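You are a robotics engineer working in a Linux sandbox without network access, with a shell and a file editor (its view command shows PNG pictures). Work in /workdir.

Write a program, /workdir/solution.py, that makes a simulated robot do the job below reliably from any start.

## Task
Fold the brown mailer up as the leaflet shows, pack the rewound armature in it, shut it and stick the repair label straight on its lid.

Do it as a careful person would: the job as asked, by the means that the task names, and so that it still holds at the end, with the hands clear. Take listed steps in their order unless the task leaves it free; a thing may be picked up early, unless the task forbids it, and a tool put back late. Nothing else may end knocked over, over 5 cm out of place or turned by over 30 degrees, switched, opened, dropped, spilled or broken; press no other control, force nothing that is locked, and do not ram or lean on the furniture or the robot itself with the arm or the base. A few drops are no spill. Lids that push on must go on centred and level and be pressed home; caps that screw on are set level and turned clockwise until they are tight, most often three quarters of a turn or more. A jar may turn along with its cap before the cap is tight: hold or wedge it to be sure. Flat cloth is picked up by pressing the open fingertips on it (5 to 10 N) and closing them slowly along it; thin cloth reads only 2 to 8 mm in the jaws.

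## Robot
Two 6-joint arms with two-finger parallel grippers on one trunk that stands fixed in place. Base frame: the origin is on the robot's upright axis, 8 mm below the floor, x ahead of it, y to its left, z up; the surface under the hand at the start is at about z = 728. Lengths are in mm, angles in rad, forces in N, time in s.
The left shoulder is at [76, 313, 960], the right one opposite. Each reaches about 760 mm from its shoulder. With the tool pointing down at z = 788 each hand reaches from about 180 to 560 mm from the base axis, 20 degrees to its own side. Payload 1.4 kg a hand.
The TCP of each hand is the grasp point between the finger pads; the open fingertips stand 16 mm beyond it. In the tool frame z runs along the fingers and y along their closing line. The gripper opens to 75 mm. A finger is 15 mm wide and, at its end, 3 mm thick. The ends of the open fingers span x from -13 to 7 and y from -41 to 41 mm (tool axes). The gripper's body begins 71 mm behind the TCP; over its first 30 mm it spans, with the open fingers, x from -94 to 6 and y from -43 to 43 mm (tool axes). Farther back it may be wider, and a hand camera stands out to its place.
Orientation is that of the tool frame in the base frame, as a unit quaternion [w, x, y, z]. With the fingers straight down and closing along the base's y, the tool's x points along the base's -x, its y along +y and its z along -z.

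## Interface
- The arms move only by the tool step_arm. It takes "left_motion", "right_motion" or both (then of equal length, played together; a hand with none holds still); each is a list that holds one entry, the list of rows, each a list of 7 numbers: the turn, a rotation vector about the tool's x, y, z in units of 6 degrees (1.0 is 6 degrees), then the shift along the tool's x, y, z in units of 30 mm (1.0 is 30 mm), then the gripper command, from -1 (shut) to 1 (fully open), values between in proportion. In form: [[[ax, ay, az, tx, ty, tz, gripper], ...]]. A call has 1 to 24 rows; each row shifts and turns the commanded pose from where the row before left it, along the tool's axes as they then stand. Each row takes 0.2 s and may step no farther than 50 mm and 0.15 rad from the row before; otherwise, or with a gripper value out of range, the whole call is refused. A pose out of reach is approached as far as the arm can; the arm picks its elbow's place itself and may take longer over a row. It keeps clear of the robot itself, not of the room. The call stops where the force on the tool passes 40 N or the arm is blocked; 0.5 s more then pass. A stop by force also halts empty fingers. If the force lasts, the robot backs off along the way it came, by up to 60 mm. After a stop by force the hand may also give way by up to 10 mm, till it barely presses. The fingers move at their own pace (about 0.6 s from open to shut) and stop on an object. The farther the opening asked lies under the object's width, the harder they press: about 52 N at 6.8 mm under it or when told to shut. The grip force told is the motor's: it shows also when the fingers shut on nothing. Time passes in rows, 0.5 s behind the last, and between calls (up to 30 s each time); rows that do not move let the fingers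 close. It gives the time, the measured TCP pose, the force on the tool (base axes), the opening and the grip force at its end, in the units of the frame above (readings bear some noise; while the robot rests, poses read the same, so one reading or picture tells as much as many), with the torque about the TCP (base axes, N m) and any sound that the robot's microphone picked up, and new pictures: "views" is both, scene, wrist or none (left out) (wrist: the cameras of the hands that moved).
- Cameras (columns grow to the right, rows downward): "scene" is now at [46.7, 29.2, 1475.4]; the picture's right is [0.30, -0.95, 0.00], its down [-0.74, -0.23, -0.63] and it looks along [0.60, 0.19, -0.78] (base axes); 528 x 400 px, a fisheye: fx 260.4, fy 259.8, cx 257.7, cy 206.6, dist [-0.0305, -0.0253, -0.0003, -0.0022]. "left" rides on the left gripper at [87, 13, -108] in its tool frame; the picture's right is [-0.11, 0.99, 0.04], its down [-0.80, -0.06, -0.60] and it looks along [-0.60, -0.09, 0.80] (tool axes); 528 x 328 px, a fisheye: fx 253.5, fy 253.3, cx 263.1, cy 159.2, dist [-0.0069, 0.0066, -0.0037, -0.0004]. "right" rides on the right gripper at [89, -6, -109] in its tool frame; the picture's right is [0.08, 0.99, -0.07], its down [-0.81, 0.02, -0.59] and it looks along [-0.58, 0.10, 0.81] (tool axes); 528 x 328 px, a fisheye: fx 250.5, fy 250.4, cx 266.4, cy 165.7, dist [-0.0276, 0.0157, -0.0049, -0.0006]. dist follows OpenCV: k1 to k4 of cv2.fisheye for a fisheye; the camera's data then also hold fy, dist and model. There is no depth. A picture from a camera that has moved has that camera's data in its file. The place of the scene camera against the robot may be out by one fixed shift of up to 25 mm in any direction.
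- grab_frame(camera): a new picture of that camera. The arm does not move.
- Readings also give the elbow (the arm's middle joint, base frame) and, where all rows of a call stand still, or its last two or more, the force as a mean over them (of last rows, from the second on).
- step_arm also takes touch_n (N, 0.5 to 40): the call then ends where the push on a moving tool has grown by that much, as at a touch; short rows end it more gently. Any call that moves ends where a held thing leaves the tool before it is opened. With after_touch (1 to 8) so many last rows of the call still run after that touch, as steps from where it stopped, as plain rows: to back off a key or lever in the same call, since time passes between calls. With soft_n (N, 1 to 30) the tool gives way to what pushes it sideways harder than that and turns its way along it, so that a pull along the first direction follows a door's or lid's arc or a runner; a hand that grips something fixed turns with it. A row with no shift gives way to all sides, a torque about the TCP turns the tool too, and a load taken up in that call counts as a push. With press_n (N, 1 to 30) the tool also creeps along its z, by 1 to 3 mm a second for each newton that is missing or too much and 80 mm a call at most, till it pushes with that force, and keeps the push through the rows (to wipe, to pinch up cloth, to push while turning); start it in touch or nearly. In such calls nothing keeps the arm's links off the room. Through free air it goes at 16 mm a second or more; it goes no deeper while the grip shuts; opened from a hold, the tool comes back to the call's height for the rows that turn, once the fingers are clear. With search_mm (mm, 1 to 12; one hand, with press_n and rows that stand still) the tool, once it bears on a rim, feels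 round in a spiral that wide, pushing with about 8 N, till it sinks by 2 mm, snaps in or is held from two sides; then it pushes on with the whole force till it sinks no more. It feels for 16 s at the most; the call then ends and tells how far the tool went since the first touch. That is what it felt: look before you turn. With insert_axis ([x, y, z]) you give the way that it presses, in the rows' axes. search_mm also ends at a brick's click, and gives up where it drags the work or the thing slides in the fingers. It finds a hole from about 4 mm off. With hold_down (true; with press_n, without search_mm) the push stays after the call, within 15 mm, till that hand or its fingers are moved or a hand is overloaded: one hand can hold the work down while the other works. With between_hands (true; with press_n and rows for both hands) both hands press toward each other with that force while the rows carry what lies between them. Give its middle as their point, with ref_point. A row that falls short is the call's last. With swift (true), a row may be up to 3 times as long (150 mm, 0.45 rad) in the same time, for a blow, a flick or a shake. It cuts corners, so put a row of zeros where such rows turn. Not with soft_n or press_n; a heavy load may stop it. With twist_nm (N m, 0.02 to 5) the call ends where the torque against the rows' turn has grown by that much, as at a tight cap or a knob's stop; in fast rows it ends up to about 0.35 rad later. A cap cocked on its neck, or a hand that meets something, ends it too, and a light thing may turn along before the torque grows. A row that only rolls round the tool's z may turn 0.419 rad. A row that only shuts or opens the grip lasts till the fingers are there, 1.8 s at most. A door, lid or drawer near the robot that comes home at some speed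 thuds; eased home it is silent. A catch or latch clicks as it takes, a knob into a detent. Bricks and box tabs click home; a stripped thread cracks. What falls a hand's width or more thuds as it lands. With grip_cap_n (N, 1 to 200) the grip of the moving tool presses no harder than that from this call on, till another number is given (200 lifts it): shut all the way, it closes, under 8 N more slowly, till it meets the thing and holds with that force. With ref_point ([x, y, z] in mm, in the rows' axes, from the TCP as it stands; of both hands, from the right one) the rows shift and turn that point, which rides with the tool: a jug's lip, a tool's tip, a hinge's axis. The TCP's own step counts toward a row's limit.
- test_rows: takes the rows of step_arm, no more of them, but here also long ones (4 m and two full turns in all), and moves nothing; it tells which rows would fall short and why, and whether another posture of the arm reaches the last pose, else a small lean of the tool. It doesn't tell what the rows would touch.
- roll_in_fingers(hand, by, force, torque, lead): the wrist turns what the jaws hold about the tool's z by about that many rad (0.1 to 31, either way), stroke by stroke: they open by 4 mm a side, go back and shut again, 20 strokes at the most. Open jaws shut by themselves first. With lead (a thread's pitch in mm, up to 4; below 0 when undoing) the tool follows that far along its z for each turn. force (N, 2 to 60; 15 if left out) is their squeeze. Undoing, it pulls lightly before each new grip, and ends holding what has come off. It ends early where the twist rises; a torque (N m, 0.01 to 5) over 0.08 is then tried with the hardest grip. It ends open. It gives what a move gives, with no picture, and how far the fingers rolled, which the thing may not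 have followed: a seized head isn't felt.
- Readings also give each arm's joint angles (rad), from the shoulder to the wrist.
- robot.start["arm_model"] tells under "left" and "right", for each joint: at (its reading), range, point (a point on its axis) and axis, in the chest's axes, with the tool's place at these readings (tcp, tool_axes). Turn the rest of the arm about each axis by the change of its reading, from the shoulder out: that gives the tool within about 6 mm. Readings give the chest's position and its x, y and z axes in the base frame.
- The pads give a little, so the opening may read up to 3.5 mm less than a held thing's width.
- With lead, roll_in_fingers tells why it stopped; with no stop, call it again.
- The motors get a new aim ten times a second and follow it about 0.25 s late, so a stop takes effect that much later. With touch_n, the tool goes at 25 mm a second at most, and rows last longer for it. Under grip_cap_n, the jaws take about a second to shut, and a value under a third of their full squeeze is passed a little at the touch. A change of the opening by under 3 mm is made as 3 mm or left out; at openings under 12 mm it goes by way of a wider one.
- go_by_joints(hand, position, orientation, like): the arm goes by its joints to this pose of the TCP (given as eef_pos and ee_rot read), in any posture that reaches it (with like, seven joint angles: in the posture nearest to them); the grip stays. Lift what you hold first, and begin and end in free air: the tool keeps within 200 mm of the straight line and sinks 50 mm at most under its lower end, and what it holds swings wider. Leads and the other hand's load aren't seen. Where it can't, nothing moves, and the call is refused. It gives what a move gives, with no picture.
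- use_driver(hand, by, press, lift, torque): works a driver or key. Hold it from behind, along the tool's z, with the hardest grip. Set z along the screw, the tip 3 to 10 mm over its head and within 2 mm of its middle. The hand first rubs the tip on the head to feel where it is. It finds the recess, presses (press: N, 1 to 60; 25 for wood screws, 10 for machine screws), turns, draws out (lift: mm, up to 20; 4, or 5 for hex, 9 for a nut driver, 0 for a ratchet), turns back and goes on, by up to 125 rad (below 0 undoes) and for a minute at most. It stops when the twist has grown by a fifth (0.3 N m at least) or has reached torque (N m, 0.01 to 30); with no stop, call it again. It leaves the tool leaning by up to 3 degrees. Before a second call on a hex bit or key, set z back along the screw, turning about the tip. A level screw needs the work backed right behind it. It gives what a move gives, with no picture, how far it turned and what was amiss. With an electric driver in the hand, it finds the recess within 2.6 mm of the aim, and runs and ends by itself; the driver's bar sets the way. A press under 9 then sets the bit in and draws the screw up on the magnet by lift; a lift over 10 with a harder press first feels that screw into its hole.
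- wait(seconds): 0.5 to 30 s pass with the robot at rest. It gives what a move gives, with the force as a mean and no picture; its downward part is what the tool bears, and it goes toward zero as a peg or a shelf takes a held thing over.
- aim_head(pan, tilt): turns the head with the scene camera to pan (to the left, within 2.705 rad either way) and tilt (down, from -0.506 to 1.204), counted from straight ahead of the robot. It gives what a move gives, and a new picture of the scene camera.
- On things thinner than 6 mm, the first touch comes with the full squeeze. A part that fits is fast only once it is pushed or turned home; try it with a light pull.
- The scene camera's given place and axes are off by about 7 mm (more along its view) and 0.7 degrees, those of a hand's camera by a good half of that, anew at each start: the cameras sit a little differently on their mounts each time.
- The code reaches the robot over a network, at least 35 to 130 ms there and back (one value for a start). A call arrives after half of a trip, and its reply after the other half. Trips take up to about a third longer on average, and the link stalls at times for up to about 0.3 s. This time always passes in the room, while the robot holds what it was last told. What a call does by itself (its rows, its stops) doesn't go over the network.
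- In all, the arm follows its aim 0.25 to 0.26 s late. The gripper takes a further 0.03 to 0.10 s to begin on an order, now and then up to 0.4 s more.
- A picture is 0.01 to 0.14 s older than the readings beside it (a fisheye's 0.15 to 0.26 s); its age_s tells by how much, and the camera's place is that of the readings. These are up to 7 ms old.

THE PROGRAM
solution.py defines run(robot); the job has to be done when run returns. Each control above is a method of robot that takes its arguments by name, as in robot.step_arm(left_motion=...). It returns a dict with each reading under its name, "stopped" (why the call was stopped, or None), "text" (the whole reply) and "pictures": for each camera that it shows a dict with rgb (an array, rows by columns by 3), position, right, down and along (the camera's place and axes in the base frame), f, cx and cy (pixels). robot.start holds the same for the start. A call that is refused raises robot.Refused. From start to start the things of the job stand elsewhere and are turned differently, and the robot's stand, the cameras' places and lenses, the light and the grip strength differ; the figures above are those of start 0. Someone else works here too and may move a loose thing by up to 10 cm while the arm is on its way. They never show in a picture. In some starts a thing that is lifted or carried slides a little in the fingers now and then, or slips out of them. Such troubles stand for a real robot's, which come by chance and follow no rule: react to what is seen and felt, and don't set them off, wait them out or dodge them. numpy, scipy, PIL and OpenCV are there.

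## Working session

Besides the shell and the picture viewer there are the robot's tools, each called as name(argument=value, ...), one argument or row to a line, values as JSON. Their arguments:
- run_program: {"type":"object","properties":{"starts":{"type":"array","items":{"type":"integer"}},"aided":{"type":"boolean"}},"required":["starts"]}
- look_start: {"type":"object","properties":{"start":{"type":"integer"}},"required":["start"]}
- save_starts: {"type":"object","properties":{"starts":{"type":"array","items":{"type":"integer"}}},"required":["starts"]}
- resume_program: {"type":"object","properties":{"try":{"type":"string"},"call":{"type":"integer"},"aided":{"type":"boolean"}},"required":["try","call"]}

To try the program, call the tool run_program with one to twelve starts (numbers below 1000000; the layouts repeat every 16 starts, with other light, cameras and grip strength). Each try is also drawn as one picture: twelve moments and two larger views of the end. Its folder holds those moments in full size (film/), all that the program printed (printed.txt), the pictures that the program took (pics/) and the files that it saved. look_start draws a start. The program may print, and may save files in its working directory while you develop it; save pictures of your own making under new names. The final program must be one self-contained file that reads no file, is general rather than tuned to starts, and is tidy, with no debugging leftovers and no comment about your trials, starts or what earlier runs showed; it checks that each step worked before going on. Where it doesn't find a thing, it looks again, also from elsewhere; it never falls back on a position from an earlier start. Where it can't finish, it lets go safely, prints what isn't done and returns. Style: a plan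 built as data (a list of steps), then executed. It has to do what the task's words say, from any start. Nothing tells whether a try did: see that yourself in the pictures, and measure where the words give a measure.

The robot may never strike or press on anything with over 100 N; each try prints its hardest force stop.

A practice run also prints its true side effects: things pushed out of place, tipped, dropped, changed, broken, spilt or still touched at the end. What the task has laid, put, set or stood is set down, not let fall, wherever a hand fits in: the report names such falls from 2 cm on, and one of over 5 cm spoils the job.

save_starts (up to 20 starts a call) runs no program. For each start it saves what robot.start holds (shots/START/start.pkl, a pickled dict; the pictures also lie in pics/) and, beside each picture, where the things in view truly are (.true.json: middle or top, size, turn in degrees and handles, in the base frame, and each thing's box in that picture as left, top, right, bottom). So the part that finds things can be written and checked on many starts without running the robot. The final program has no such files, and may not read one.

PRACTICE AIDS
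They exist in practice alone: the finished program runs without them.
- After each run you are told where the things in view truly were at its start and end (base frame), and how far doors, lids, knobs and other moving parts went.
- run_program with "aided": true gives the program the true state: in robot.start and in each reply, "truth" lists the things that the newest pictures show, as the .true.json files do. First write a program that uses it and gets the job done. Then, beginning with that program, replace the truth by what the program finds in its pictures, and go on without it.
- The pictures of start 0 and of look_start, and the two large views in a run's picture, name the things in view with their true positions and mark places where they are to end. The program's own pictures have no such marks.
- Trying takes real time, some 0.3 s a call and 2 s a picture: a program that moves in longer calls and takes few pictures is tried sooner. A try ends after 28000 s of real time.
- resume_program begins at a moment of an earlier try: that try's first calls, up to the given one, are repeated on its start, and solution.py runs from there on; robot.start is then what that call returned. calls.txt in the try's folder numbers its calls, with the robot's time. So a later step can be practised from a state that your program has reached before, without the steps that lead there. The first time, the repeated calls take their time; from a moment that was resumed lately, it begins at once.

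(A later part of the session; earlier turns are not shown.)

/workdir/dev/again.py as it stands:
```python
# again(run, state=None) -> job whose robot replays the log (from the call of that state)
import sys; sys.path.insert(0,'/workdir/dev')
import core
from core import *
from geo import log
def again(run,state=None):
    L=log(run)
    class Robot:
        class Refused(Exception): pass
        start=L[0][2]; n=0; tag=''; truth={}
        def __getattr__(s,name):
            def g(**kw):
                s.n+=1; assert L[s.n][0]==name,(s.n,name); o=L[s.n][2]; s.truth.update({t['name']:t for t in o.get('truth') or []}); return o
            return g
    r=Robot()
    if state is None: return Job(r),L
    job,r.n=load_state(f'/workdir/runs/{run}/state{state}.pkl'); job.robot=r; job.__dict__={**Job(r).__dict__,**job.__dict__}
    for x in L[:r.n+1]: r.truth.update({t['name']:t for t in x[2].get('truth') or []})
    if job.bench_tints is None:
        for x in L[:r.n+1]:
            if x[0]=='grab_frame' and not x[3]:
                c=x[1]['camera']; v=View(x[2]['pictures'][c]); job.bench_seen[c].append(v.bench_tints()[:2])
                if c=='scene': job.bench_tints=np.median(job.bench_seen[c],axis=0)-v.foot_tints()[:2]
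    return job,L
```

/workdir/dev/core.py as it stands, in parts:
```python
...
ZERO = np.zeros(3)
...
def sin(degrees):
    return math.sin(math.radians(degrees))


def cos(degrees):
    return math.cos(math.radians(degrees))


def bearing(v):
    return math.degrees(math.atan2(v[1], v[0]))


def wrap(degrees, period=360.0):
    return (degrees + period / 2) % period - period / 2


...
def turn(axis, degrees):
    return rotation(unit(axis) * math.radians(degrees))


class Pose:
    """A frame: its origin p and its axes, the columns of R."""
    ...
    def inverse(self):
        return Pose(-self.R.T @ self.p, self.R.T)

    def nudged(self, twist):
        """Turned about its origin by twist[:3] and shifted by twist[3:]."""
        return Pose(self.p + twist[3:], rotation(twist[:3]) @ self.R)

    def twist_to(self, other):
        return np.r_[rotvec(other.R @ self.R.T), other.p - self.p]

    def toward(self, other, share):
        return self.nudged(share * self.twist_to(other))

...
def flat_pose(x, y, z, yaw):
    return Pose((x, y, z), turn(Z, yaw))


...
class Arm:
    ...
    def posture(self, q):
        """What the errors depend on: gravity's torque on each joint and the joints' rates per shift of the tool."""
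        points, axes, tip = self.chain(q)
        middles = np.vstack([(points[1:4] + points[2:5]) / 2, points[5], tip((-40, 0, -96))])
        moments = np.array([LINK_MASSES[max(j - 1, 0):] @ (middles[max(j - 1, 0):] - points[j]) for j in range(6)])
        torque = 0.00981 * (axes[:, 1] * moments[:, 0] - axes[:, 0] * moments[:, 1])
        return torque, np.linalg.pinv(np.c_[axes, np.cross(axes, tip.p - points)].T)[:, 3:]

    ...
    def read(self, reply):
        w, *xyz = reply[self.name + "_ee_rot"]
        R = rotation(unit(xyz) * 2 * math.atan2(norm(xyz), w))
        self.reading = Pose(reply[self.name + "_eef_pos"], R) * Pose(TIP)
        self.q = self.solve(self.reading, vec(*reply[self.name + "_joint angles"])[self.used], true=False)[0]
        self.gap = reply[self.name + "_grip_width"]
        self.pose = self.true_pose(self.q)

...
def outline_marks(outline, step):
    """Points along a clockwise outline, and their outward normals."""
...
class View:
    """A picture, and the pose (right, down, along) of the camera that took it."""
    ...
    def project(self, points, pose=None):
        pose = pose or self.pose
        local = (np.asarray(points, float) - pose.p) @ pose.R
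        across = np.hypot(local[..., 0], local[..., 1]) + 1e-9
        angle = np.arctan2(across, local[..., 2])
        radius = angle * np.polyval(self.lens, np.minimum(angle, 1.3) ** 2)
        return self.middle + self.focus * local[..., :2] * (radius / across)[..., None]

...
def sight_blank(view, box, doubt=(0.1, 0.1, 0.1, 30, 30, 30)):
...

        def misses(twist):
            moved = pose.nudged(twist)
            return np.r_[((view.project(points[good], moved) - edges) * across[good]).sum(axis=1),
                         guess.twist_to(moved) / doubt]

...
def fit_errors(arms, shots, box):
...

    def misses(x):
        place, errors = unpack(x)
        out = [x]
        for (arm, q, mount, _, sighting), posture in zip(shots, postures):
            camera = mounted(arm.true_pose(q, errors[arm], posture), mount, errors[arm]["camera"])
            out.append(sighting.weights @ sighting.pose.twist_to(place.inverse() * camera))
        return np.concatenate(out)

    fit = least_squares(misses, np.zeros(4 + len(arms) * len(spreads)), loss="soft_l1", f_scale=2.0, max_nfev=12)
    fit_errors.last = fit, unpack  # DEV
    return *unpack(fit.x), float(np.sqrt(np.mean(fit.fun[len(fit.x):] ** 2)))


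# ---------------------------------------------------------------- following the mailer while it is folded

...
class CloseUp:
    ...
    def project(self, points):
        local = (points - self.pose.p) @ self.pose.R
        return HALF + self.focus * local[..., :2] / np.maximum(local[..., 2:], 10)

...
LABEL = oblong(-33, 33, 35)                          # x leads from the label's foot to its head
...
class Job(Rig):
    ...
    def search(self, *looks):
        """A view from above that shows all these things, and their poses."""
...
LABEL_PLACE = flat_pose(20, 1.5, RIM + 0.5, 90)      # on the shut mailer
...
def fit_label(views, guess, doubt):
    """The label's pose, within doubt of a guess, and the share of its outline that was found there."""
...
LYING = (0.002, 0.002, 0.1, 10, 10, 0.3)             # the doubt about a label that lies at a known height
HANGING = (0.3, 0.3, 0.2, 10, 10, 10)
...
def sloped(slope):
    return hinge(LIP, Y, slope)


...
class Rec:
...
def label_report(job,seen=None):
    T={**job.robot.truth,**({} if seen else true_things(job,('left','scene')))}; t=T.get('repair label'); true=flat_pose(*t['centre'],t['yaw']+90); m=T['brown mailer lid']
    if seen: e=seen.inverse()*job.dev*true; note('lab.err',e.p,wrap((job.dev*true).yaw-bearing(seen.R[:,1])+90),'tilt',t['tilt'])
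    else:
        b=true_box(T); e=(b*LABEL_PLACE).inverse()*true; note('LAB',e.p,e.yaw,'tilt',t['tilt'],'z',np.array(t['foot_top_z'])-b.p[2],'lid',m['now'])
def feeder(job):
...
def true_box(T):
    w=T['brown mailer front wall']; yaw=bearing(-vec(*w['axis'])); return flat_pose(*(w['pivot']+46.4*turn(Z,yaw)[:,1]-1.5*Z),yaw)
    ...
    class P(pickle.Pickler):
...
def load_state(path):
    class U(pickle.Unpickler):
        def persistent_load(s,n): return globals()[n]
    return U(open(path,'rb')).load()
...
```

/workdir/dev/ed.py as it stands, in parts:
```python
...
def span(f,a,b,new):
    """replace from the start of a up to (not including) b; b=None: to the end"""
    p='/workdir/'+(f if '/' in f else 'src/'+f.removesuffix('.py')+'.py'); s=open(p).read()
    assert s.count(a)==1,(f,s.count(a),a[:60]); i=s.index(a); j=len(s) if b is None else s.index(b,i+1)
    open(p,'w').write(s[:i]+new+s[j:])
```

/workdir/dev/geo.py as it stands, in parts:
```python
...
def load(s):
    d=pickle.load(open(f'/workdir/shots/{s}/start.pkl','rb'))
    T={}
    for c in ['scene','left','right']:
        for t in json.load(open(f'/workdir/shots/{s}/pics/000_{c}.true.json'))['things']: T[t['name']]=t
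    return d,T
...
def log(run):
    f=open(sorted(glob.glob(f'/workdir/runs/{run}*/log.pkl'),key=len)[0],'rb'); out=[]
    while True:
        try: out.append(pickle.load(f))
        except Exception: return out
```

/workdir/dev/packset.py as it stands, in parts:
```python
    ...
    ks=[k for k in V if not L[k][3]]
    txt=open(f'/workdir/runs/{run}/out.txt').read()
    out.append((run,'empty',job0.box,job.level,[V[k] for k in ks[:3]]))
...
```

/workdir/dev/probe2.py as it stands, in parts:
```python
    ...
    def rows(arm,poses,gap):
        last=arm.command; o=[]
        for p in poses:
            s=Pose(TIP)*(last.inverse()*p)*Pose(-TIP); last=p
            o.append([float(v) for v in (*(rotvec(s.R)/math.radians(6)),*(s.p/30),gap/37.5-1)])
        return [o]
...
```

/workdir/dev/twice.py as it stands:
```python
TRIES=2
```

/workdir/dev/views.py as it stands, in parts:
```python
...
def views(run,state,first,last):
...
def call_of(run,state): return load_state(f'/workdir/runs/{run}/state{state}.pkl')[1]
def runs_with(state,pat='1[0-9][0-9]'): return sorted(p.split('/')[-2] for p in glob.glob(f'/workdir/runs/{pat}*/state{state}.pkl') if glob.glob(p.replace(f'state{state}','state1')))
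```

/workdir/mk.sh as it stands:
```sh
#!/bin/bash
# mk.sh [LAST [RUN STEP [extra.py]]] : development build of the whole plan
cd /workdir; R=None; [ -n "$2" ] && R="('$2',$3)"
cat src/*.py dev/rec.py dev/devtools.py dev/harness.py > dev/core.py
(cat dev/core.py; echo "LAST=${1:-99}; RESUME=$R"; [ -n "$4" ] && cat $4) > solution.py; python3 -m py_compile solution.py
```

```bash
cd /workdir && cat > tmp/a.py <<'E'
import sys,os,glob; sys.path.insert(0,'/workdir/dev')
from again import *
for r in sorted(glob.glob('runs/1[01][1-8]*/state18.pkl')):
    run=r.split('/')[1]
    if run<'107' or not os.path.exists(r.replace('18.','1.')): continue
    L=log(run); job,n=load_state(r.replace('18.','17.')); a=job.right
    i=next(i for i in range(n+1,len(L)) if L[i][0]=='grab_frame'); a.read(L[i-1][2]); tq,rates=a.posture(a.q)
    t=open(f'runs/{run}/out.txt').read()
    print(run[-7:],re.search(r'lab.err (\[.*?\])',t).group(1),a.q,'tq',np.int32(100*tq[3:]),'fade %.2f'%np.abs(rates@a.errors['shift']).max(),a.errors['shift'],'play',1000*a.errors['play'][3:])
print(a.low,a.high)
E
python3 tmp/a.py
```

```text
start11 [1.7 0.4 -2.5] [0.2 0.8 1.  1.  1.6 0. ] tq [55  0  0] fade 0.04 [-2.4 -2.6 -3.3] play [1.2 1.5 2.1]
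start15 [1.3 3.7 -1.8] [ 0.2  1.   0.7  1.4  1.6 -0. ] tq [18 -1  0] fade 0.09 [ 6.5 -3.1 -0.1] play [0.2 2.4 2.6]
_start8 [1.6 2.3 -1.1] [-0.2  0.1  2.   1.1  1.6  0.1] tq [-2 -1  0] fade 0.04 [-10.1  -2.5   3.3] play [-1.6  2.   3.7]
_start9 [-0.1 -0.3 -1.4] [-0.   0.9  0.8  1.4  1.6  0. ] tq [ 6 -2  0] fade 0.05 [-3.9 -0.7  0.9] play [0.5 2.4 2.6]
start12 [-1.4 2.4 -3.9] [ 0.   1.   0.6  1.5  1.6 -0. ] tq [8 1 0] fade 0.03 [-1.2 -4.  -1. ] play [0.  1.7 2.1]
start14 [2.7 1.1 -0.1] [-0.2  1.   0.6  1.5  1.6 -0. ] tq [ 8 -3  0] fade 0.06 [ 4.1 -1.8 -2.9] play [1.2 1.2 2.7]
start32 [5. -0.8 -0.2] [0.  0.5 1.6 1.1 1.6 0. ] tq [10 -2  0] fade 0.02 [ 3.2 -0.3 -5. ] play [0.1 3.5 4.7]
start33 [-0.8 1.5 -0.4] [-0.3  0.3  1.9  1.   1.6 -0.1] tq [7 0 0] fade 0.02 [-5.7 -3.1  1.9] play [0.2 1.8 1.6]
start35 [-2.9 -0.1 -0.3] [-0.   0.3  1.8  1.   1.6  0. ] tq [ 9 -1  0] fade 0.02 [ 4.9 -1.4 -3.2] play [0.  2.6 2.6]
start36 [3.3 0.8 -0.6] [-0.   0.6  1.4  1.1  1.5  0. ] tq [7 1 0] fade 0.01 [-1.  -0.2  0.6] play [0.  3.  1.9]
start37 [8.7 -0.4 -0.8] [-0.4  1.   0.7  1.4  1.6 -0.1] tq [18 -1  0] fade 0.21 [13.9  3.1  3.9] play [0.5 2.4 1.2]
start38 [3.1 -1.4 -0. ] [0.3 0.8 1.3 0.4 1.6 0. ] tq [97  0  0] fade 0.03 [-5.6 -0.3  8. ] play [-0.2  0.2  1.9]
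start39 [0.3 2.3 -1.1] [-0.3  0.7  1.2  1.3  1.6  0. ] tq [-6  0  0] fade 0.05 [-5.8  0.4 -2.3] play [0.9 1.2 2.7]
start35 [3.7 0.8 -0. ] [-0.1  0.3  1.8  1.   1.6  0. ] tq [ 9 -1  0] fade 0.02 [ 4. -1. -5.] play [0.1 2.4 3.1]
start36 [3.2 2. -1.8] [-0.   0.6  1.4  1.1  1.5  0. ] tq [8 2 0] fade 0.01 [-1.5 -0.2  1.1] play [0.  2.2 3.3]
start38 [3.6 -0.8 2.8] [0.3 0.7 1.3 0.4 1.5 0. ] tq [97  1  0] fade 0.03 [-6.2  1.2  5.6] play [ 0.5 -0.5  4.8]
start40 [1.2 2.5 -1.1] [-0.3  0.1  2.1  1.1  1.6  0. ] tq [-3 -1  0] fade 0.02 [-4.9 -0.9 -2.2] play [-0.4  1.3  1.1]
start41 [2.5 -0.8 -0.5] [-0.   1.   0.7  1.4  1.6 -0. ] tq [ 6 -2  0] fade 0.05 [-3.4 -1.7  0.6] play [0.4 2.9 3.7]
start45 [1.5 2.6 -0.1] [-0.1  0.9  1.   1.4  1.6  0.1] tq [-1  0  0] fade 0.02 [-1.2  1.1 -1.2] play [1.1 2.3 1.9]
start44 [-8.6 -1.6 -5.9] [ 0.   1.   0.6  1.5  1.6 -0. ] tq [11  0  0] fade 0.08 [-2.8 -3.6 -2.6] play [0.1 1.6 0.6]
[-2.6 -1.5  0.  -1.5  0.  -2.1] [3.  2.1 3.1 1.5 3.1 2.1]
```

```bash
cd /workdir && cat runs/115_start61/pics/592_left.json | head -c 500; echo; cat > tmp/a.py <<'E'
import sys,os,glob,json; sys.path.insert(0,'/workdir/dev')
from again import *
def V(n):
    j=json.load(open(f'runs/115_start61/pics/{n}_left.json')); j=j.get('camera',j); j['rgb']=cv2.imread(f'runs/115_start61/pics/{n}_left.png')[...,::-1]; return View(j)
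box=flat_pose(388,49,716.5,-72); T=[]
for ns,up,sl in (((587,589),55,30),((592,594),14,30),((618,620),0,0)):
    for n in ns:
        v=V(n); best=max((fit_label([v],Pose((dx,dy,0))*box*LABEL_PLACE*Pose((44*(1-cos(sl)),0,44*sin(sl)+up))*sloped(sl),(.3,.3,.2,30,30,30)) for dx in(-20,0,20) for dy in(-20,0,20)),key=lambda f:f[1])
        e=(box*LABEL_PLACE).inverse()*best[0]; print(n,'%.2f'%best[1],e.p,'head edge yaw %.1f'%(bearing(e.R[:,1])-90),'roll %.1f'%math.degrees(math.asin(e.R[2,1])),'slope %.1f'%-math.degrees(math.asin(e.R[2,0])))
        im=cv2.resize(v.rgb,None,fx=2.5,fy=2.5,interpolation=cv2.INTER_CUBIC); cv2.polylines(im,[np.int32(2.5*v.project(best[0](outline_marks(LABEL,3)[0]))+1)],1,(255,0,0))
        c=np.int32(2.5*v.project(best[0].p)); T.append(cv2.getRectSubPix(im,(340,340),(int(c[0]),int(c[1]))))
cv2.imwrite('tmp/a.png',np.vstack([np.hstack(T[::2]),np.hstack(T[1::2])])[...,::-1])
E
python3 tmp/a.py
```

```text
{"position": [402.8, 209.2, 989.3], "right": [0.7934, 0.5439, -0.2734], "down": [0.5835, -0.5514, 0.5962], "along": [0.1735, -0.6325, -0.7549], "f": 238.4, "cx": 261.3, "cy": 164.4, "fy": 238.3, "dist": [0.0208, -0.0011, -0.0082, 0.0002], "model": "fisheye", "age_s": 0.217}
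587 0.66 [-2.   5.  65.1] head edge yaw -5.2 roll -0.6 slope 45.4
589 0.57 [-11.   -8.3  38.7] head edge yaw -1.2 roll -8.6 slope 53.7
592 0.78 [-0.2  6.8 36.3] head edge yaw 2.0 roll 0.3 slope 45.5
594 0.79 [ 0.3  9.3 34.6] head edge yaw 1.9 roll 1.5 slope 44.5
618 1.00 [-10.8   4.8   3.1] head edge yaw 4.2 roll 1.0 slope 0.6
620 1.00 [-9.7  7.3  1.3] head edge yaw 3.9 roll 1.2 slope 0.3
```

View /workdir/tmp/a.png

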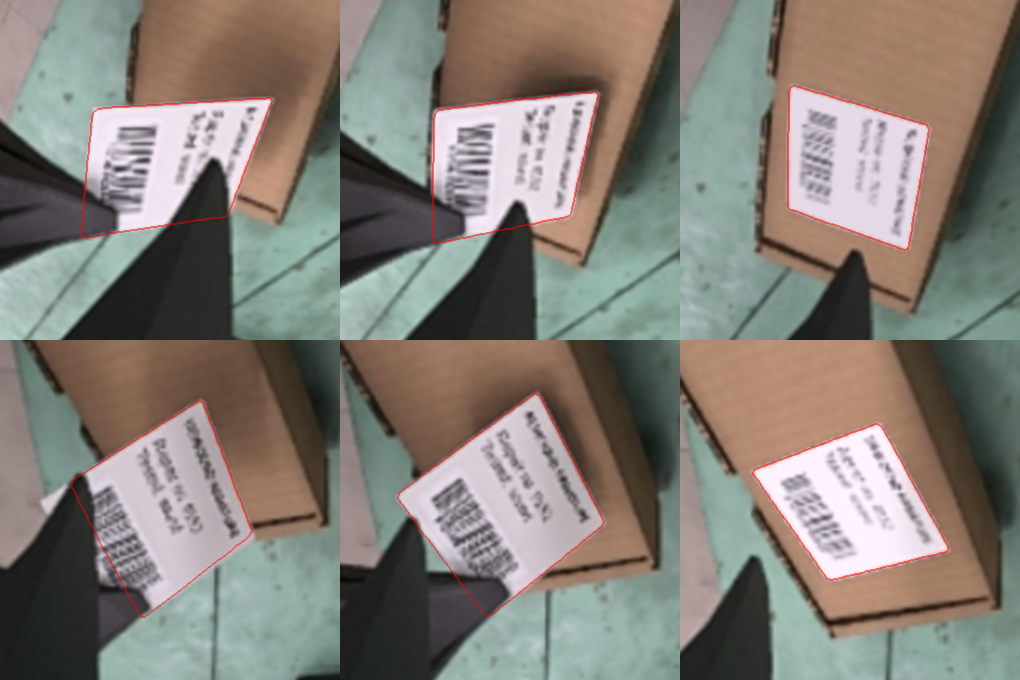

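```bash
cd /workdir && cat > dev/swerve.py <<'E'
import sys,os,glob; sys.path.insert(0,'/workdir/dev')
from again import *
for r in sorted(glob.glob('/workdir/runs/1*/state19.pkl')):
    run=r.split('/')[-2]
    if run<sys.argv[1] or not os.path.exists(r.replace('19.','1.')): continue
    L=log(run); job,n=load_state(r.replace('19.','18.')); a=job.right; h=job.label_held; m=load_state(r)[1]; T={}; rows=[]
    for i in range(m+1):
        T.update({t['name']:t for t in L[i][2].get('truth') or []})
        if i<=n: continue
        if L[i][0]!='grab_frame': a.read(L[i][2]); continue
        t=T['repair label']; P=true_box(T)*LABEL_PLACE; e=P.inverse()*flat_pose(*t['centre'],t['yaw']+90)
        rows.append((L[i][3],e,t['tilt'],(job.dev*P).inverse()*a.pose,t['foot_top_z'][0]-P.p[2]))
    k=max(i for i,x in enumerate(rows) if not x[0]); hv,ld=rows[k],rows[k+1]
    print(run[:3],run[9:],'side',int(np.sign(h.p[1])),'spin',int(np.sign(h.R[1,0])),'skew %3.0f'%bearing(h.R[:,2]),'| hover %4.1f y%4.1f sl%2.0f h%2.0f'%(hv[1].yaw,hv[1].p[1],hv[2],hv[4]),'laid %4.1f y%4.1f'%(ld[1].yaw,ld[1].p[1]),'| hand',hv[3].twist_to(ld[3])*[57,57,57,1,1,1],'z%.0f'%ld[3].p[2])
E
python3 dev/swerve.py 106
```

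```text
106 10 side -1 spin -1 skew   0 | hover -0.0 y-0.7 sl42 h12 laid -2.0 y-3.8 | hand [  0.4  -0.1  -0.5 -11.1  -1.4 -39.2] z8
106 2 side -1 spin -1 skew   0 | hover  0.3 y-1.7 sl41 h14 laid -1.7 y-4.5 | hand [ -0.2   0.3  -0.1 -10.1  -2.1 -43.5] z5
107 11 side -1 spin 1 skew   0 | hover  2.6 y 0.7 sl41 h12 laid  0.6 y-1.7 | hand [  0.1   0.3  -0.3 -11.4  -2.8 -43.4] z5
107 15 side -1 spin 1 skew   0 | hover  1.3 y-1.0 sl39 h12 laid  0.3 y-4.1 | hand [  0.    0.4  -0.  -11.1  -1.  -39.9] z6
107 8 side 1 spin -1 skew -12 | hover -2.7 y-4.1 sl42 h12 laid  0.3 y-3.2 | hand [  2.8   5.1   0.8 -10.5   2.6 -41.4] z11
107 9 side -1 spin 1 skew   0 | hover  4.1 y-1.1 sl42 h10 laid  1.1 y-5.5 | hand [  0.4  -0.3  -0.8 -12.1  -3.9 -41.6] z4
108 12 side -1 spin -1 skew  12 | hover  1.7 y 4.9 sl42 h14 laid -0.3 y-2.0 | hand [ -1.5  -0.5   0.7 -10.4  -4.9 -44.5] z6
108 14 side -1 spin 1 skew   0 | hover  2.3 y 0.7 sl41 h12 laid  0.3 y-1.1 | hand [  0.1  -0.2  -0.2 -10.3  -0.6 -42.1] z6
108 32 side -1 spin 1 skew   0 | hover  2.3 y-0.1 sl42 h14 laid  0.3 y-1.0 | hand [ -0.3  -0.    0.2 -11.9  -0.4 -43.5] z6
108 33 side -1 spin -1 skew   0 | hover  3.2 y-3.2 sl41 h10 laid  0.6 y-3.5 | hand [ -0.1  -0.1  -0.4 -12.6  -0.6 -41.9] z4
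111 35 side -1 spin -1 skew  12 | hover  3.1 y 0.2 sl41 h12 laid -0.4 y-5.0 | hand [ -0.1   0.1  -1.1 -10.8  -5.  -43.2] z5
111 36 side -1 spin 1 skew   0 | hover  1.9 y 2.3 sl41 h12 laid -1.1 y 0.1 | hand [  0.2  -0.2  -1.  -11.3  -0.3 -39.9] z7
111 37 side -1 spin 1 skew   0 | hover  1.9 y-1.2 sl42 h10 laid  0.9 y-2.8 | hand [ -0.5  -0.5   0.8 -11.8  -1.7 -41.2] z7
111 39 side -1 spin 1 skew   0 | hover  2.2 y 0.6 sl41 h14 laid  0.2 y-2.5 | hand [  0.3   0.2  -0.3  -9.3  -1.9 -41.6] z9
114 35 side -1 spin -1 skew  12 | hover  3.1 y 1.3 sl42 h12 laid  0.1 y-0.6 | hand [  0.7  -0.1  -0.6  -9.8  -0.6 -41.1] z8
114 36 side -1 spin -1 skew  12 | hover  2.4 y 1.7 sl41 h14 laid  0.4 y-2.0 | hand [  0.2   0.3  -0.1 -10.3  -1.8 -41.3] z8
114 38 side -1 spin -1 skew   0 | hover  2.7 y-4.7 sl 4 h 8 laid  1.7 y-2.2 | hand [  1.6  -0.8  -0.4   1.5   3.1 -12.8] z5
114 40 side 1 spin -1 skew -12 | hover -1.4 y-5.0 sl42 h10 laid  0.6 y-2.9 | hand [  1.9   3.   -0.3 -11.2   0.9 -41.6] z8
114 41 side -1 spin 1 skew   0 | hover  2.5 y-2.0 sl28 h42 laid  0.5 y-2.3 | hand [  2.4   0.2  -0.9  -4.4  -0.6 -66.9] z6
114 45 side -1 spin -1 skew   0 | hover  1.9 y 2.3 sl32 h12 laid -0.1 y 0.4 | hand [ -0.   -0.1  -0.2  -7.7  -0.8 -37.1] z5
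116 44 side -1 spin -1 skew  12 | hover  4.4 y-4.2 sl41 h 8 laid  0.4 y-6.9 | hand [  0.7  -0.4  -0.8 -11.1  -1.3 -39.3] z8
```

```bash
cd /workdir && cat > dev/labfits.py <<'E'
# collects the label fits of logged runs with the truth -> tmp/labfits.pkl
import sys,os,io,glob,contextlib; sys.path.insert(0,'/workdir/dev')
from views import *
out=[]
for run in runs_with(20):
    if run<'107': continue
    a,b,c=(call_of(run,k) for k in(17,18,20)); job,L,V=views(run,20,a,c); T={}; left=[]
    for i in range(c+1):
        T.update({t['name']:t for t in L[i][2].get('truth') or []})
        if i not in V or L[i][3]: continue
        t=T['repair label']; true=job.dev*flat_pose(*t['centre'],t['yaw']+90)
        if i<b and V[i].name=='right' and L[i-1][0]!='grab_frame' and t['tilt']<2: out.append((run,'lying',[V[i]],true,t['tilt'],job.level))
        if i>b and V[i].name=='left':
            left.append(V[i])
            if len(left)%2==0 and len(left)>2: out.append((run,'stuck' if i>call_of(run,19) else 'hang',left[-2:],true,t['tilt'],job.level))
pickle.dump(out,open('/workdir/tmp/labfits.pkl','wb')); print(len(out))
E
python3 dev/labfits.py
cat > tmp/e.py <<'E'
import sys; sys.path.insert(0,'dev'); from ed import *
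span('m_label','        def misses(twist):','LYING =','''        def misses(x):
            moved, bloom = pose.nudged(x[:6]), x[6]                              # bright paper looks larger than it is
            return np.concatenate([*(((view.project(moved(marks)) - seen) * across).sum(axis=1) + bloom
                                     for view, marks, seen, across in edges),
                                   guess.twist_to(moved) / doubt, [(bloom - BLOOM[0]) / BLOOM[1]]])

        fit = least_squares(misses, np.zeros(7), loss="soft_l1", f_scale=reach / 5, x_scale=(*[0.02] * 3, 1, 1, 1, 0.3))
        pose = pose.nudged(fit.x[:6])
    fit_label.bloom = fit.x[6]  # DEV
    return pose, np.sum(abs(fit.fun[:-7]) < 1.5) / len(points) / len(views)


BLOOM = 0.0, 1.0
''')
E
python3 tmp/e.py; ./mk.sh 99 "" "" dev/twice.py
cat > tmp/a.py <<'E'
import sys,os,glob,json; sys.path.insert(0,'/workdir/dev')
from again import *
S=pickle.load(open('tmp/labfits.pkl','rb'))
for B in ((0,.001),(.4,.001),(.4,.04),(.4,.1),(.4,1)):
    core.BLOOM=B; R=defaultdict(list)
    for run,kind,vs,true,tilt,level in S:
        if kind=='lying': p,f=fit_label(vs,flat_pose(*true.p[:2],level+75.6,true.yaw),LYING)
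        else: p,f=fit_label(vs,true*Pose(ZERO,turn(Y,tilt if kind=='hang' else 0)),HANGING)
        R[kind].append([*(true.inverse()(p.p)),wrap(bearing(p.R[:,1])-90-true.yaw),core.fit_label.bloom])
    print(B,*(f"\n   {k} mean {np.mean(v,0)} sd {np.std(v,0)} max {np.abs(v).max(0)}" for k,v in R.items()))
E
python3 tmp/a.py
```

```text
102
(0, 0.001) 
   lying mean [-1.4 -0.9  0.9 -0.2  0. ] sd [3.3 1.4 1.6 0.4 0. ] max [8.7 3.7 5.9 1.2 0. ] 
   hang mean [ 1.9  2.5  1.6 -0.7 -0. ] sd [0.9 1.9 2.  0.9 0. ] max [4.5 6.6 6.7 3.3 0. ] 
   stuck mean [ 1.2  2.9  2.8  0.2 -0. ] sd [0.7 1.9 2.1 0.5 0. ] max [2.7 7.1 8.3 1.  0. ]
(0.4, 0.001) 
   lying mean [-0.8 -0.9 -0.5 -0.2  0.4] sd [3.3 1.7 1.5 0.4 0. ] max [9.4 3.8 5.2 1.2 0.4] 
   hang mean [ 1.6  1.9  0.9 -1.2  0.4] sd [0.9 1.9 2.1 1.  0. ] max [4.3 6.5 6.1 3.6 0.4] 
   stuck mean [0.7 2.  1.5 0.3 0.4] sd [0.7 1.9 2.1 0.5 0. ] max [2.3 6.1 6.9 1.1 0.4]
(0.4, 0.04) 
   lying mean [-0.8 -0.9 -0.4 -0.2  0.4] sd [3.3 1.7 1.4 0.4 0. ] max [9.4 3.8 5.2 1.2 0.4] 
   hang mean [ 1.7  2.1  1.1 -1.   0.3] sd [1.  2.1 2.3 0.9 0.2] max [5.  7.2 7.8 2.8 0.7] 
   stuck mean [0.8 2.1 1.7 0.3 0.4] sd [0.8 2.  2.2 0.5 0.1] max [2.5 6.1 6.9 1.1 0.4]
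(0.4, 0.1) 
   lying mean [-1.2 -1.1  0.2 -0.2  0.2] sd [3.7 1.4 0.5 0.4 0.3] max [10.3  3.8  1.2  1.2  0.9] 
   hang mean [ 2.2  2.9  2.1 -0.3 -0.2] sd [1.1 2.4 2.6 0.8 0.5] max [5.5 8.3 9.2 3.2 1.5] 
   stuck mean [ 1.3  3.   2.9  0.2 -0.1] sd [1.1 2.6 3.2 0.5 0.3] max [ 3.3  8.8 10.9  1.   0.7]
(0.4, 1) 
   lying mean [-1.3 -1.2  0.3 -0.2  0.2] sd [3.8 1.5 0.4 0.4 0.4] max [10.3  3.8  1.1  1.2  1.1] 
   hang mean [ 2.5  3.4  2.7  0.  -0.6] sd [1.1 2.4 2.6 0.8 0.6] max [5.8 8.7 9.8 3.3 1.9] 
   stuck mean [ 1.7  3.8  4.   0.1 -0.4] sd [1.4 3.3 4.  0.5 0.6] max [ 5.4 13.  16.   1.4  2. ]
```

```bash
cd /workdir && cat > tmp/e.py <<'E'
import sys; sys.path.insert(0,'dev'); from ed import *
span('m_label','        def misses(x):','LYING =','''        def misses(twist):
            moved = pose.nudged(twist)
            return np.concatenate([*(((view.project(moved(marks)) - seen) * across).sum(axis=1)
                                     for view, marks, seen, across in edges), guess.twist_to(moved) / doubt])

        fit = least_squares(misses, np.zeros(6), loss="soft_l1", f_scale=reach / 5, x_scale=(0.02, 0.02, 0.02, 1, 1, 1))
        pose = pose.nudged(fit.x)
    return pose, np.sum(abs(fit.fun[:-6]) < 1.5) / len(points) / len(views)


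''')
E
grep -q "def misses(x)" src/m_label.py && python3 tmp/e.py; ./mk.sh 99 "" "" dev/twice.py; grep -c BLOOM src/m_label.py
cat > tmp/a.py <<'E'
import sys,os,glob,json; sys.path.insert(0,'/workdir/dev')
from again import *
S=pickle.load(open('tmp/labfits.pkl','rb')); R=defaultdict(list)
for run,kind,vs,true,tilt,level in S:
    if kind=='lying': continue
    p,f=fit_label(vs,true*Pose(ZERO,turn(Y,tilt if kind=='hang' else 0)),HANGING)
    a,b=(fit_label([v],p,HANGING)[0] for v in vs)
    for n,q in (('both',p),('first',a),('second',b),('mean',a.toward(b,.5))): R[kind,n].append([*(true.inverse()(q.p)),wrap(bearing(q.R[:,1])-90-true.yaw)])
for k,v in sorted(R.items()): print(f"{k} mean {np.mean(v,0)} sd {np.std(v,0)} max {np.abs(v).max(0)}")
E
python3 tmp/a.py
```

```text
0
('hang', 'both') mean [ 1.9  2.5  1.6 -0.7] sd [0.9 1.9 2.  0.9] max [4.5 6.6 6.7 3.3]
('hang', 'first') mean [ 2.2  2.2  0.7 -0.1] sd [0.9 3.  2.5 0.6] max [ 5.  21.7  9.5  2.1]
('hang', 'mean') mean [ 1.   1.1 -0.6 -0.1] sd [1.6 2.9 3.7 1. ] max [ 5.  14.4 16.4  3.9]
('hang', 'second') mean [-0.2 -0.  -1.9  0. ] sd [2.6 4.  6.3 1.9] max [10.8 17.2 31.5  7.8]
('stuck', 'both') mean [1.2 2.9 2.8 0.2] sd [0.7 1.9 2.1 0.5] max [2.7 7.1 8.3 1. ]
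('stuck', 'first') mean [1.3 2.2 1.1 0.3] sd [0.6 0.9 0.7 0.5] max [2.4 4.3 2.7 1.1]
('stuck', 'mean') mean [0.6 1.9 1.3 0.1] sd [0.6 0.9 0.7 0.4] max [1.9 3.7 2.3 0.9]
('stuck', 'second') mean [ 0.   1.7  1.5 -0.1] sd [0.8 1.1 1.  0.4] max [2.2 3.1 3.  0.9]
```

```bash
cd /workdir && cat > tmp/a.py <<'E'
import sys,os,io,glob,contextlib; sys.path.insert(0,'/workdir/dev')
from views import *
I=[]
for run in runs_with(20):
    if run<'107': continue
    b,c=(call_of(run,k) for k in(18,19)); job,L,V=views(run,19,b,c); T={}
    for i in range(c+1):
        T.update({t['name']:t for t in L[i][2].get('truth') or []})
        if i>b and i in V and L[i][3] and V[i].name=='left': break
    t=T['repair label']; true=job.dev*flat_pose(*t['centre'],t['yaw']+90); v=V[i]
    p,f=fit_label([v],job.box*LABEL_PLACE*Pose(4*Z),HANGING); print(run[-2:],f'{f:.2f} {wrap(bearing(p.R[:,1])-90-true.yaw):.1f}',end=' | ')
    im=cv2.resize(v.rgb,None,fx=2,fy=2,interpolation=cv2.INTER_CUBIC); cv2.polylines(im,[np.int32(2*v.project(p(outline_marks(LABEL,3)[0]))+1)],1,(255,0,0))
    c=np.int32(2*v.project(p.p)); I.append(cv2.getRectSubPix(im,(240,240),(int(c[0]),int(c[1]))))
cv2.imwrite('tmp/a.png',np.vstack([np.hstack(I[-10:-5]),np.hstack(I[-5:])])[...,::-1])
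E
python3 tmp/a.py
```

```text
(no output)
```

View /workdir/tmp/a.png

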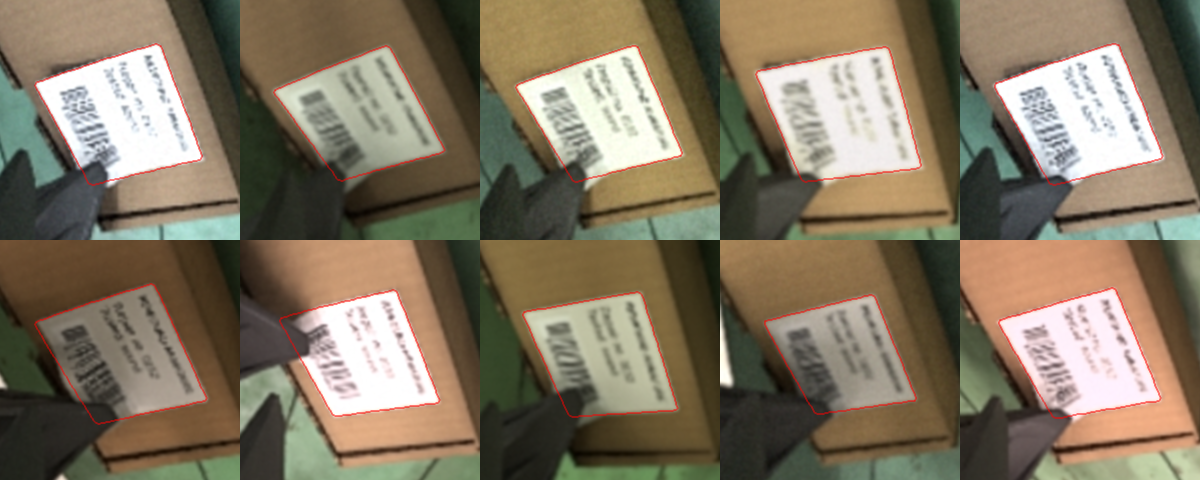

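```bash
cd /workdir && ls && wc -l src/* && cat src/h_place.py
```

```text
__pycache__
build.sh
cal
dev
exp
fin.sh
final.py
last.sh
mk.sh
pics
runs
shots
solution.py
src
start0
sum.sh
tmp
   111 src/a_base.py
   257 src/b_arm.py
    81 src/c_mailer.py
   188 src/d_vision.py
   107 src/e_track.py
   108 src/f_things.py
   174 src/g_job.py
   156 src/h_place.py
   199 src/i_walls.py
   183 src/j_sides.py
   137 src/k_pack.py
   173 src/l_lid.py
   243 src/m_label.py
    53 src/z_plan.py
  2170 total
# ---------------------------------------------------------------- making room

MIDDLE = vec(0, 22, 0)                               # of the flat blank, which lies within 232 of it
RING = [(245 * cos(angle), 22 + 245 * sin(angle)) for angle in range(0, 360, 5)]


def dots(x0, x1, y0, y1):
    return [(x, y) for x in np.linspace(x0, x1, 15) for y in np.linspace(y0, y1, 15)]


# The long walls are folded with the lid to the robot's left, all else with the lid away from it. For each:
# the handiest pose, the room needed among things that stand, and the room needed among things that lie.
Station = namedtuple("Station", "x y yaw room low_room")
SIDEWAYS = Station(352, -45, -14, RING + dots(-90, 130, -290, -100), RING + dots(-40, 90, 240, 295))
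FACING = Station(395, 10, -84, dots(-325, 325, -95, 95) + dots(-290, 290, 95, 130) + dots(-200, 200, 130, 170),
                 dots(-285, 285, -90, 110))


def best_place(job, station):
    """The pose nearest to the station's own that has room."""
    def cost(pose):
        short = min(15, job.bench.least(job.bench.clearance, laid(pose, station.room)))
        loose = min(60, job.bench.least(job.bench.support, pose.p))
        return norm((pose.p[:2] - station[:2]) * (5, 1)) - 40 * short - 10 * loose

    return min((flat_pose(station.x + dx, station.y + dy, job.level, station.yaw)
                for dx in range(-30, 41, 10) for dy in range(-150, 211, 10)), key=cost)


def wake(job):
    for arm in job.arms:
        job.jump(arm, Pose(arm.pose.p + 5 * Z, arm.pose.R))
    job.survey()


def learn_roughly(job):
    job.calibrate(FEW_SHOTS)


def learn_exactly(job):
    job.calibrate(MANY_SHOTS)
    job.facing.p[2] = job.level


def clear_way(job):
    """Choose where to fold, and set the armature aside if it lies there."""
    job.survey()
    job.sideways, job.facing = best_place(job, SIDEWAYS), best_place(job, FACING)
    note("places", job.sideways.p, job.facing.p)  # DEV
    sweep = np.vstack([job.box(BLANK_POINTS), laid(job.sideways, SIDEWAYS.low_room)])
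    used = job.bench.cover([cv2.convexHull(np.float32(points[:, :2]))[:, 0]
                            for points in (sweep, laid(job.facing, FACING.low_room))])
    room = depth_within(~used)
    axis = [(x, 0) for x in range(-80, 81, 20)]
    if job.bench.least(room, laid(job.armature, axis)) > CORE:
        return
    room = np.minimum.reduce([room, job.bench.clearance, job.bench.support])

    def cost(pose):
        free = min(45, job.bench.least(room, laid(pose, axis)))
        return norm(pose.p - job.armature.p) + abs(pose.p[0] - 370) + 0.5 * abs(wrap(pose.yaw - 90, 180)) - 50 * free

    aside = min((flat_pose(x, y, job.level, yaw) for x in range(290, 520, 20) for y in range(-560, 561, 20)
                 for yaw in (-45, 0, 45, 90)), key=cost)
    note("aside", aside.p, aside.yaw, job.bench.least(room, laid(aside, axis)))  # DEV
    set_armature_aside(job, aside)


def opposite_pairs(sense):
    """Opposite points beside the blank, for the left and the right hand, by which it can be turned in that sense.
    Notches are worth more than straight edges."""
    notches = [[(141, -53, 0), (-141, 53, 0)], [(0, -99, 0), (92, 192, 0)],
               [(141, -53, 0), (-92, 192, 0)], [(-141, -53, 0), (92, 192, 0)]]
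    edges = [[(141, 158, 0), (-141, 158, 0)], [(141, 58, 0), (-141, 53, 0)],
             [(45, -109, 0), (45, 252, 0)], [(-45, -109, 0), (-45, 252, 0)]]
    return [(np.array(pair[::order]) * (sense, 1, 1), 6 * (pair in notches))
            for pair in notches + edges for order in (1, -1)]


def with_lead_in(way):
    """The pairs of a way, and a wider pair before and after it."""
    first, last = (pair + 18 * np.outer((1, -1), unit(pair[0] - pair[1])) for pair in way[[0, -1]])
    return np.array([first, *way, last])


def sliding(job, arm, points):
    """The poses of a hand on a way along the bench, turned so that it keeps clear, and by how much it does."""
    choices = []
    for heading in (15, -25, 55, 90):
        poses = [Pose(point, reaching(arm, point, turn(X, -12 * arm.side) @ hand(-arm.side * heading))) for point in points]
        choices.append((poses, job.bench.room_for(poses)))
        if choices[-1][1] > 35:
            break
    return max(choices, key=lambda choice: choice[1])


def plan_slide(job, goal):
    """The ways of both hands' fingertips, as rows of pairs of points, that bring the blank nearest to goal."""
    start = job.box * Pose(MIDDLE)
    twist = start.twist_to(goal * Pose(MIDDLE))
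    pairs = opposite_pairs(math.copysign(1, twist[2]))
    if norm(twist[3:]) > 50:                                     # there is room to turn it only at the goal
        twist[:3], pairs = 0, opposite_pairs(1) + opposite_pairs(-1)

    def merit(way, worth):
        points = with_lead_in(way).reshape(-1, 3)
        room = min(sliding(job, arm, points[k::2])[1] for k, arm in enumerate(job.arms))
        margins = (3 * (job.bench.least(job.bench.support, points) - 20), 3 * (room - 20),
                   540 - np.linalg.norm((way - [arm.points[0] for arm in job.arms])[..., :2], axis=2).max(),
                   (way[:, 0, 1] - way[:, 1, 1]).min() - 215, way[..., 0].min() - 235)
        return worth + np.minimum(margins, 0).sum() + 0.01 * min(margins)

    choices = [(np.array([start.nudged(part * twist)(pair - MIDDLE) for part in np.linspace(0, share, 9)]),
                worth + 30 * share) for pair, worth in pairs for share in np.linspace(0.15, 1, 18)]
    return max(choices, key=lambda choice: merit(*choice))[0]


def slide_blank(job, goal):
    """Set the shut fingertips on the bench in two opposite notches of the blank, and carry it along between them."""
    way = plan_slide(job, goal)
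    ways = {arm: sliding(job, arm, with_lead_in(way)[:, k])[0][1:-1] for k, arm in enumerate(job.arms)}

    def beside(arm, k, off=0.0, height=0.0, down=0.0, inward=0.0, onward=0.0):
        pose = ways[arm][k]
        out = unit((pose.p - way[k].mean(axis=0)) * (1, 1, 0))
        force = onward * unit(np.gradient([each.p for each in ways[arm]], axis=0)[k]) - inward * out - down * Z
        return Aim(Pose(off * out + height * Z) * pose, force, 0)

    job.travel({arm: beside(arm, 0, 18, 25) for arm in job.arms})
    for arm, rise in job.touch_down({arm: beside(arm, 0, 18) for arm in job.arms}, 4).items():
        ways[arm] = [Pose(rise * Z) * pose for pose in ways[arm]]
    job.move({arm: [beside(arm, 0, down=4, inward=4),
                    *(beside(arm, k, down=4, inward=3, onward=2.5) for k in range(len(way)))] for arm in job.arms}, 70)
    line = unit(way[-1, 0] - way[-1, 1])
    for _ in range(3):                                           # friction holds the soft wrists back
        lags = np.array([(arm.aim.pose.p - arm.pose.p) * (1, 1, 0) for arm in job.arms])
        lags -= np.outer((lags - lags.mean(axis=0)) @ line, line)
        if max(map(norm, lags)) < 4:
            break
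        more = [lag / max(5, norm(lag) / 2.5) + np.clip(-5 - arm.push()[2], 0, 4) * Z for arm, lag in zip(job.arms, lags)]
        note("push", *(a.push() for a in job.arms))  # DEV
        job.move({arm: arm.aim._replace(force=arm.aim.force + force) for arm, force in zip(job.arms, more)})
    job.move({arm: [beside(arm, -1, 8), beside(arm, -1, 14, 25)] for arm in job.arms}, 70)
    job.park(*job.arms)


def turn_sideways(job):
    for tolerance in range(10, 32, 2):
        job.find_blank()
        note(*job.box.p[:2].astype(int), int(job.box.yaw))  # DEV
        if moved_by(job.box, job.sideways) < tolerance:
            return
        slide_blank(job, job.sideways)
    raise Trouble("the blank could not be slid into place")
```

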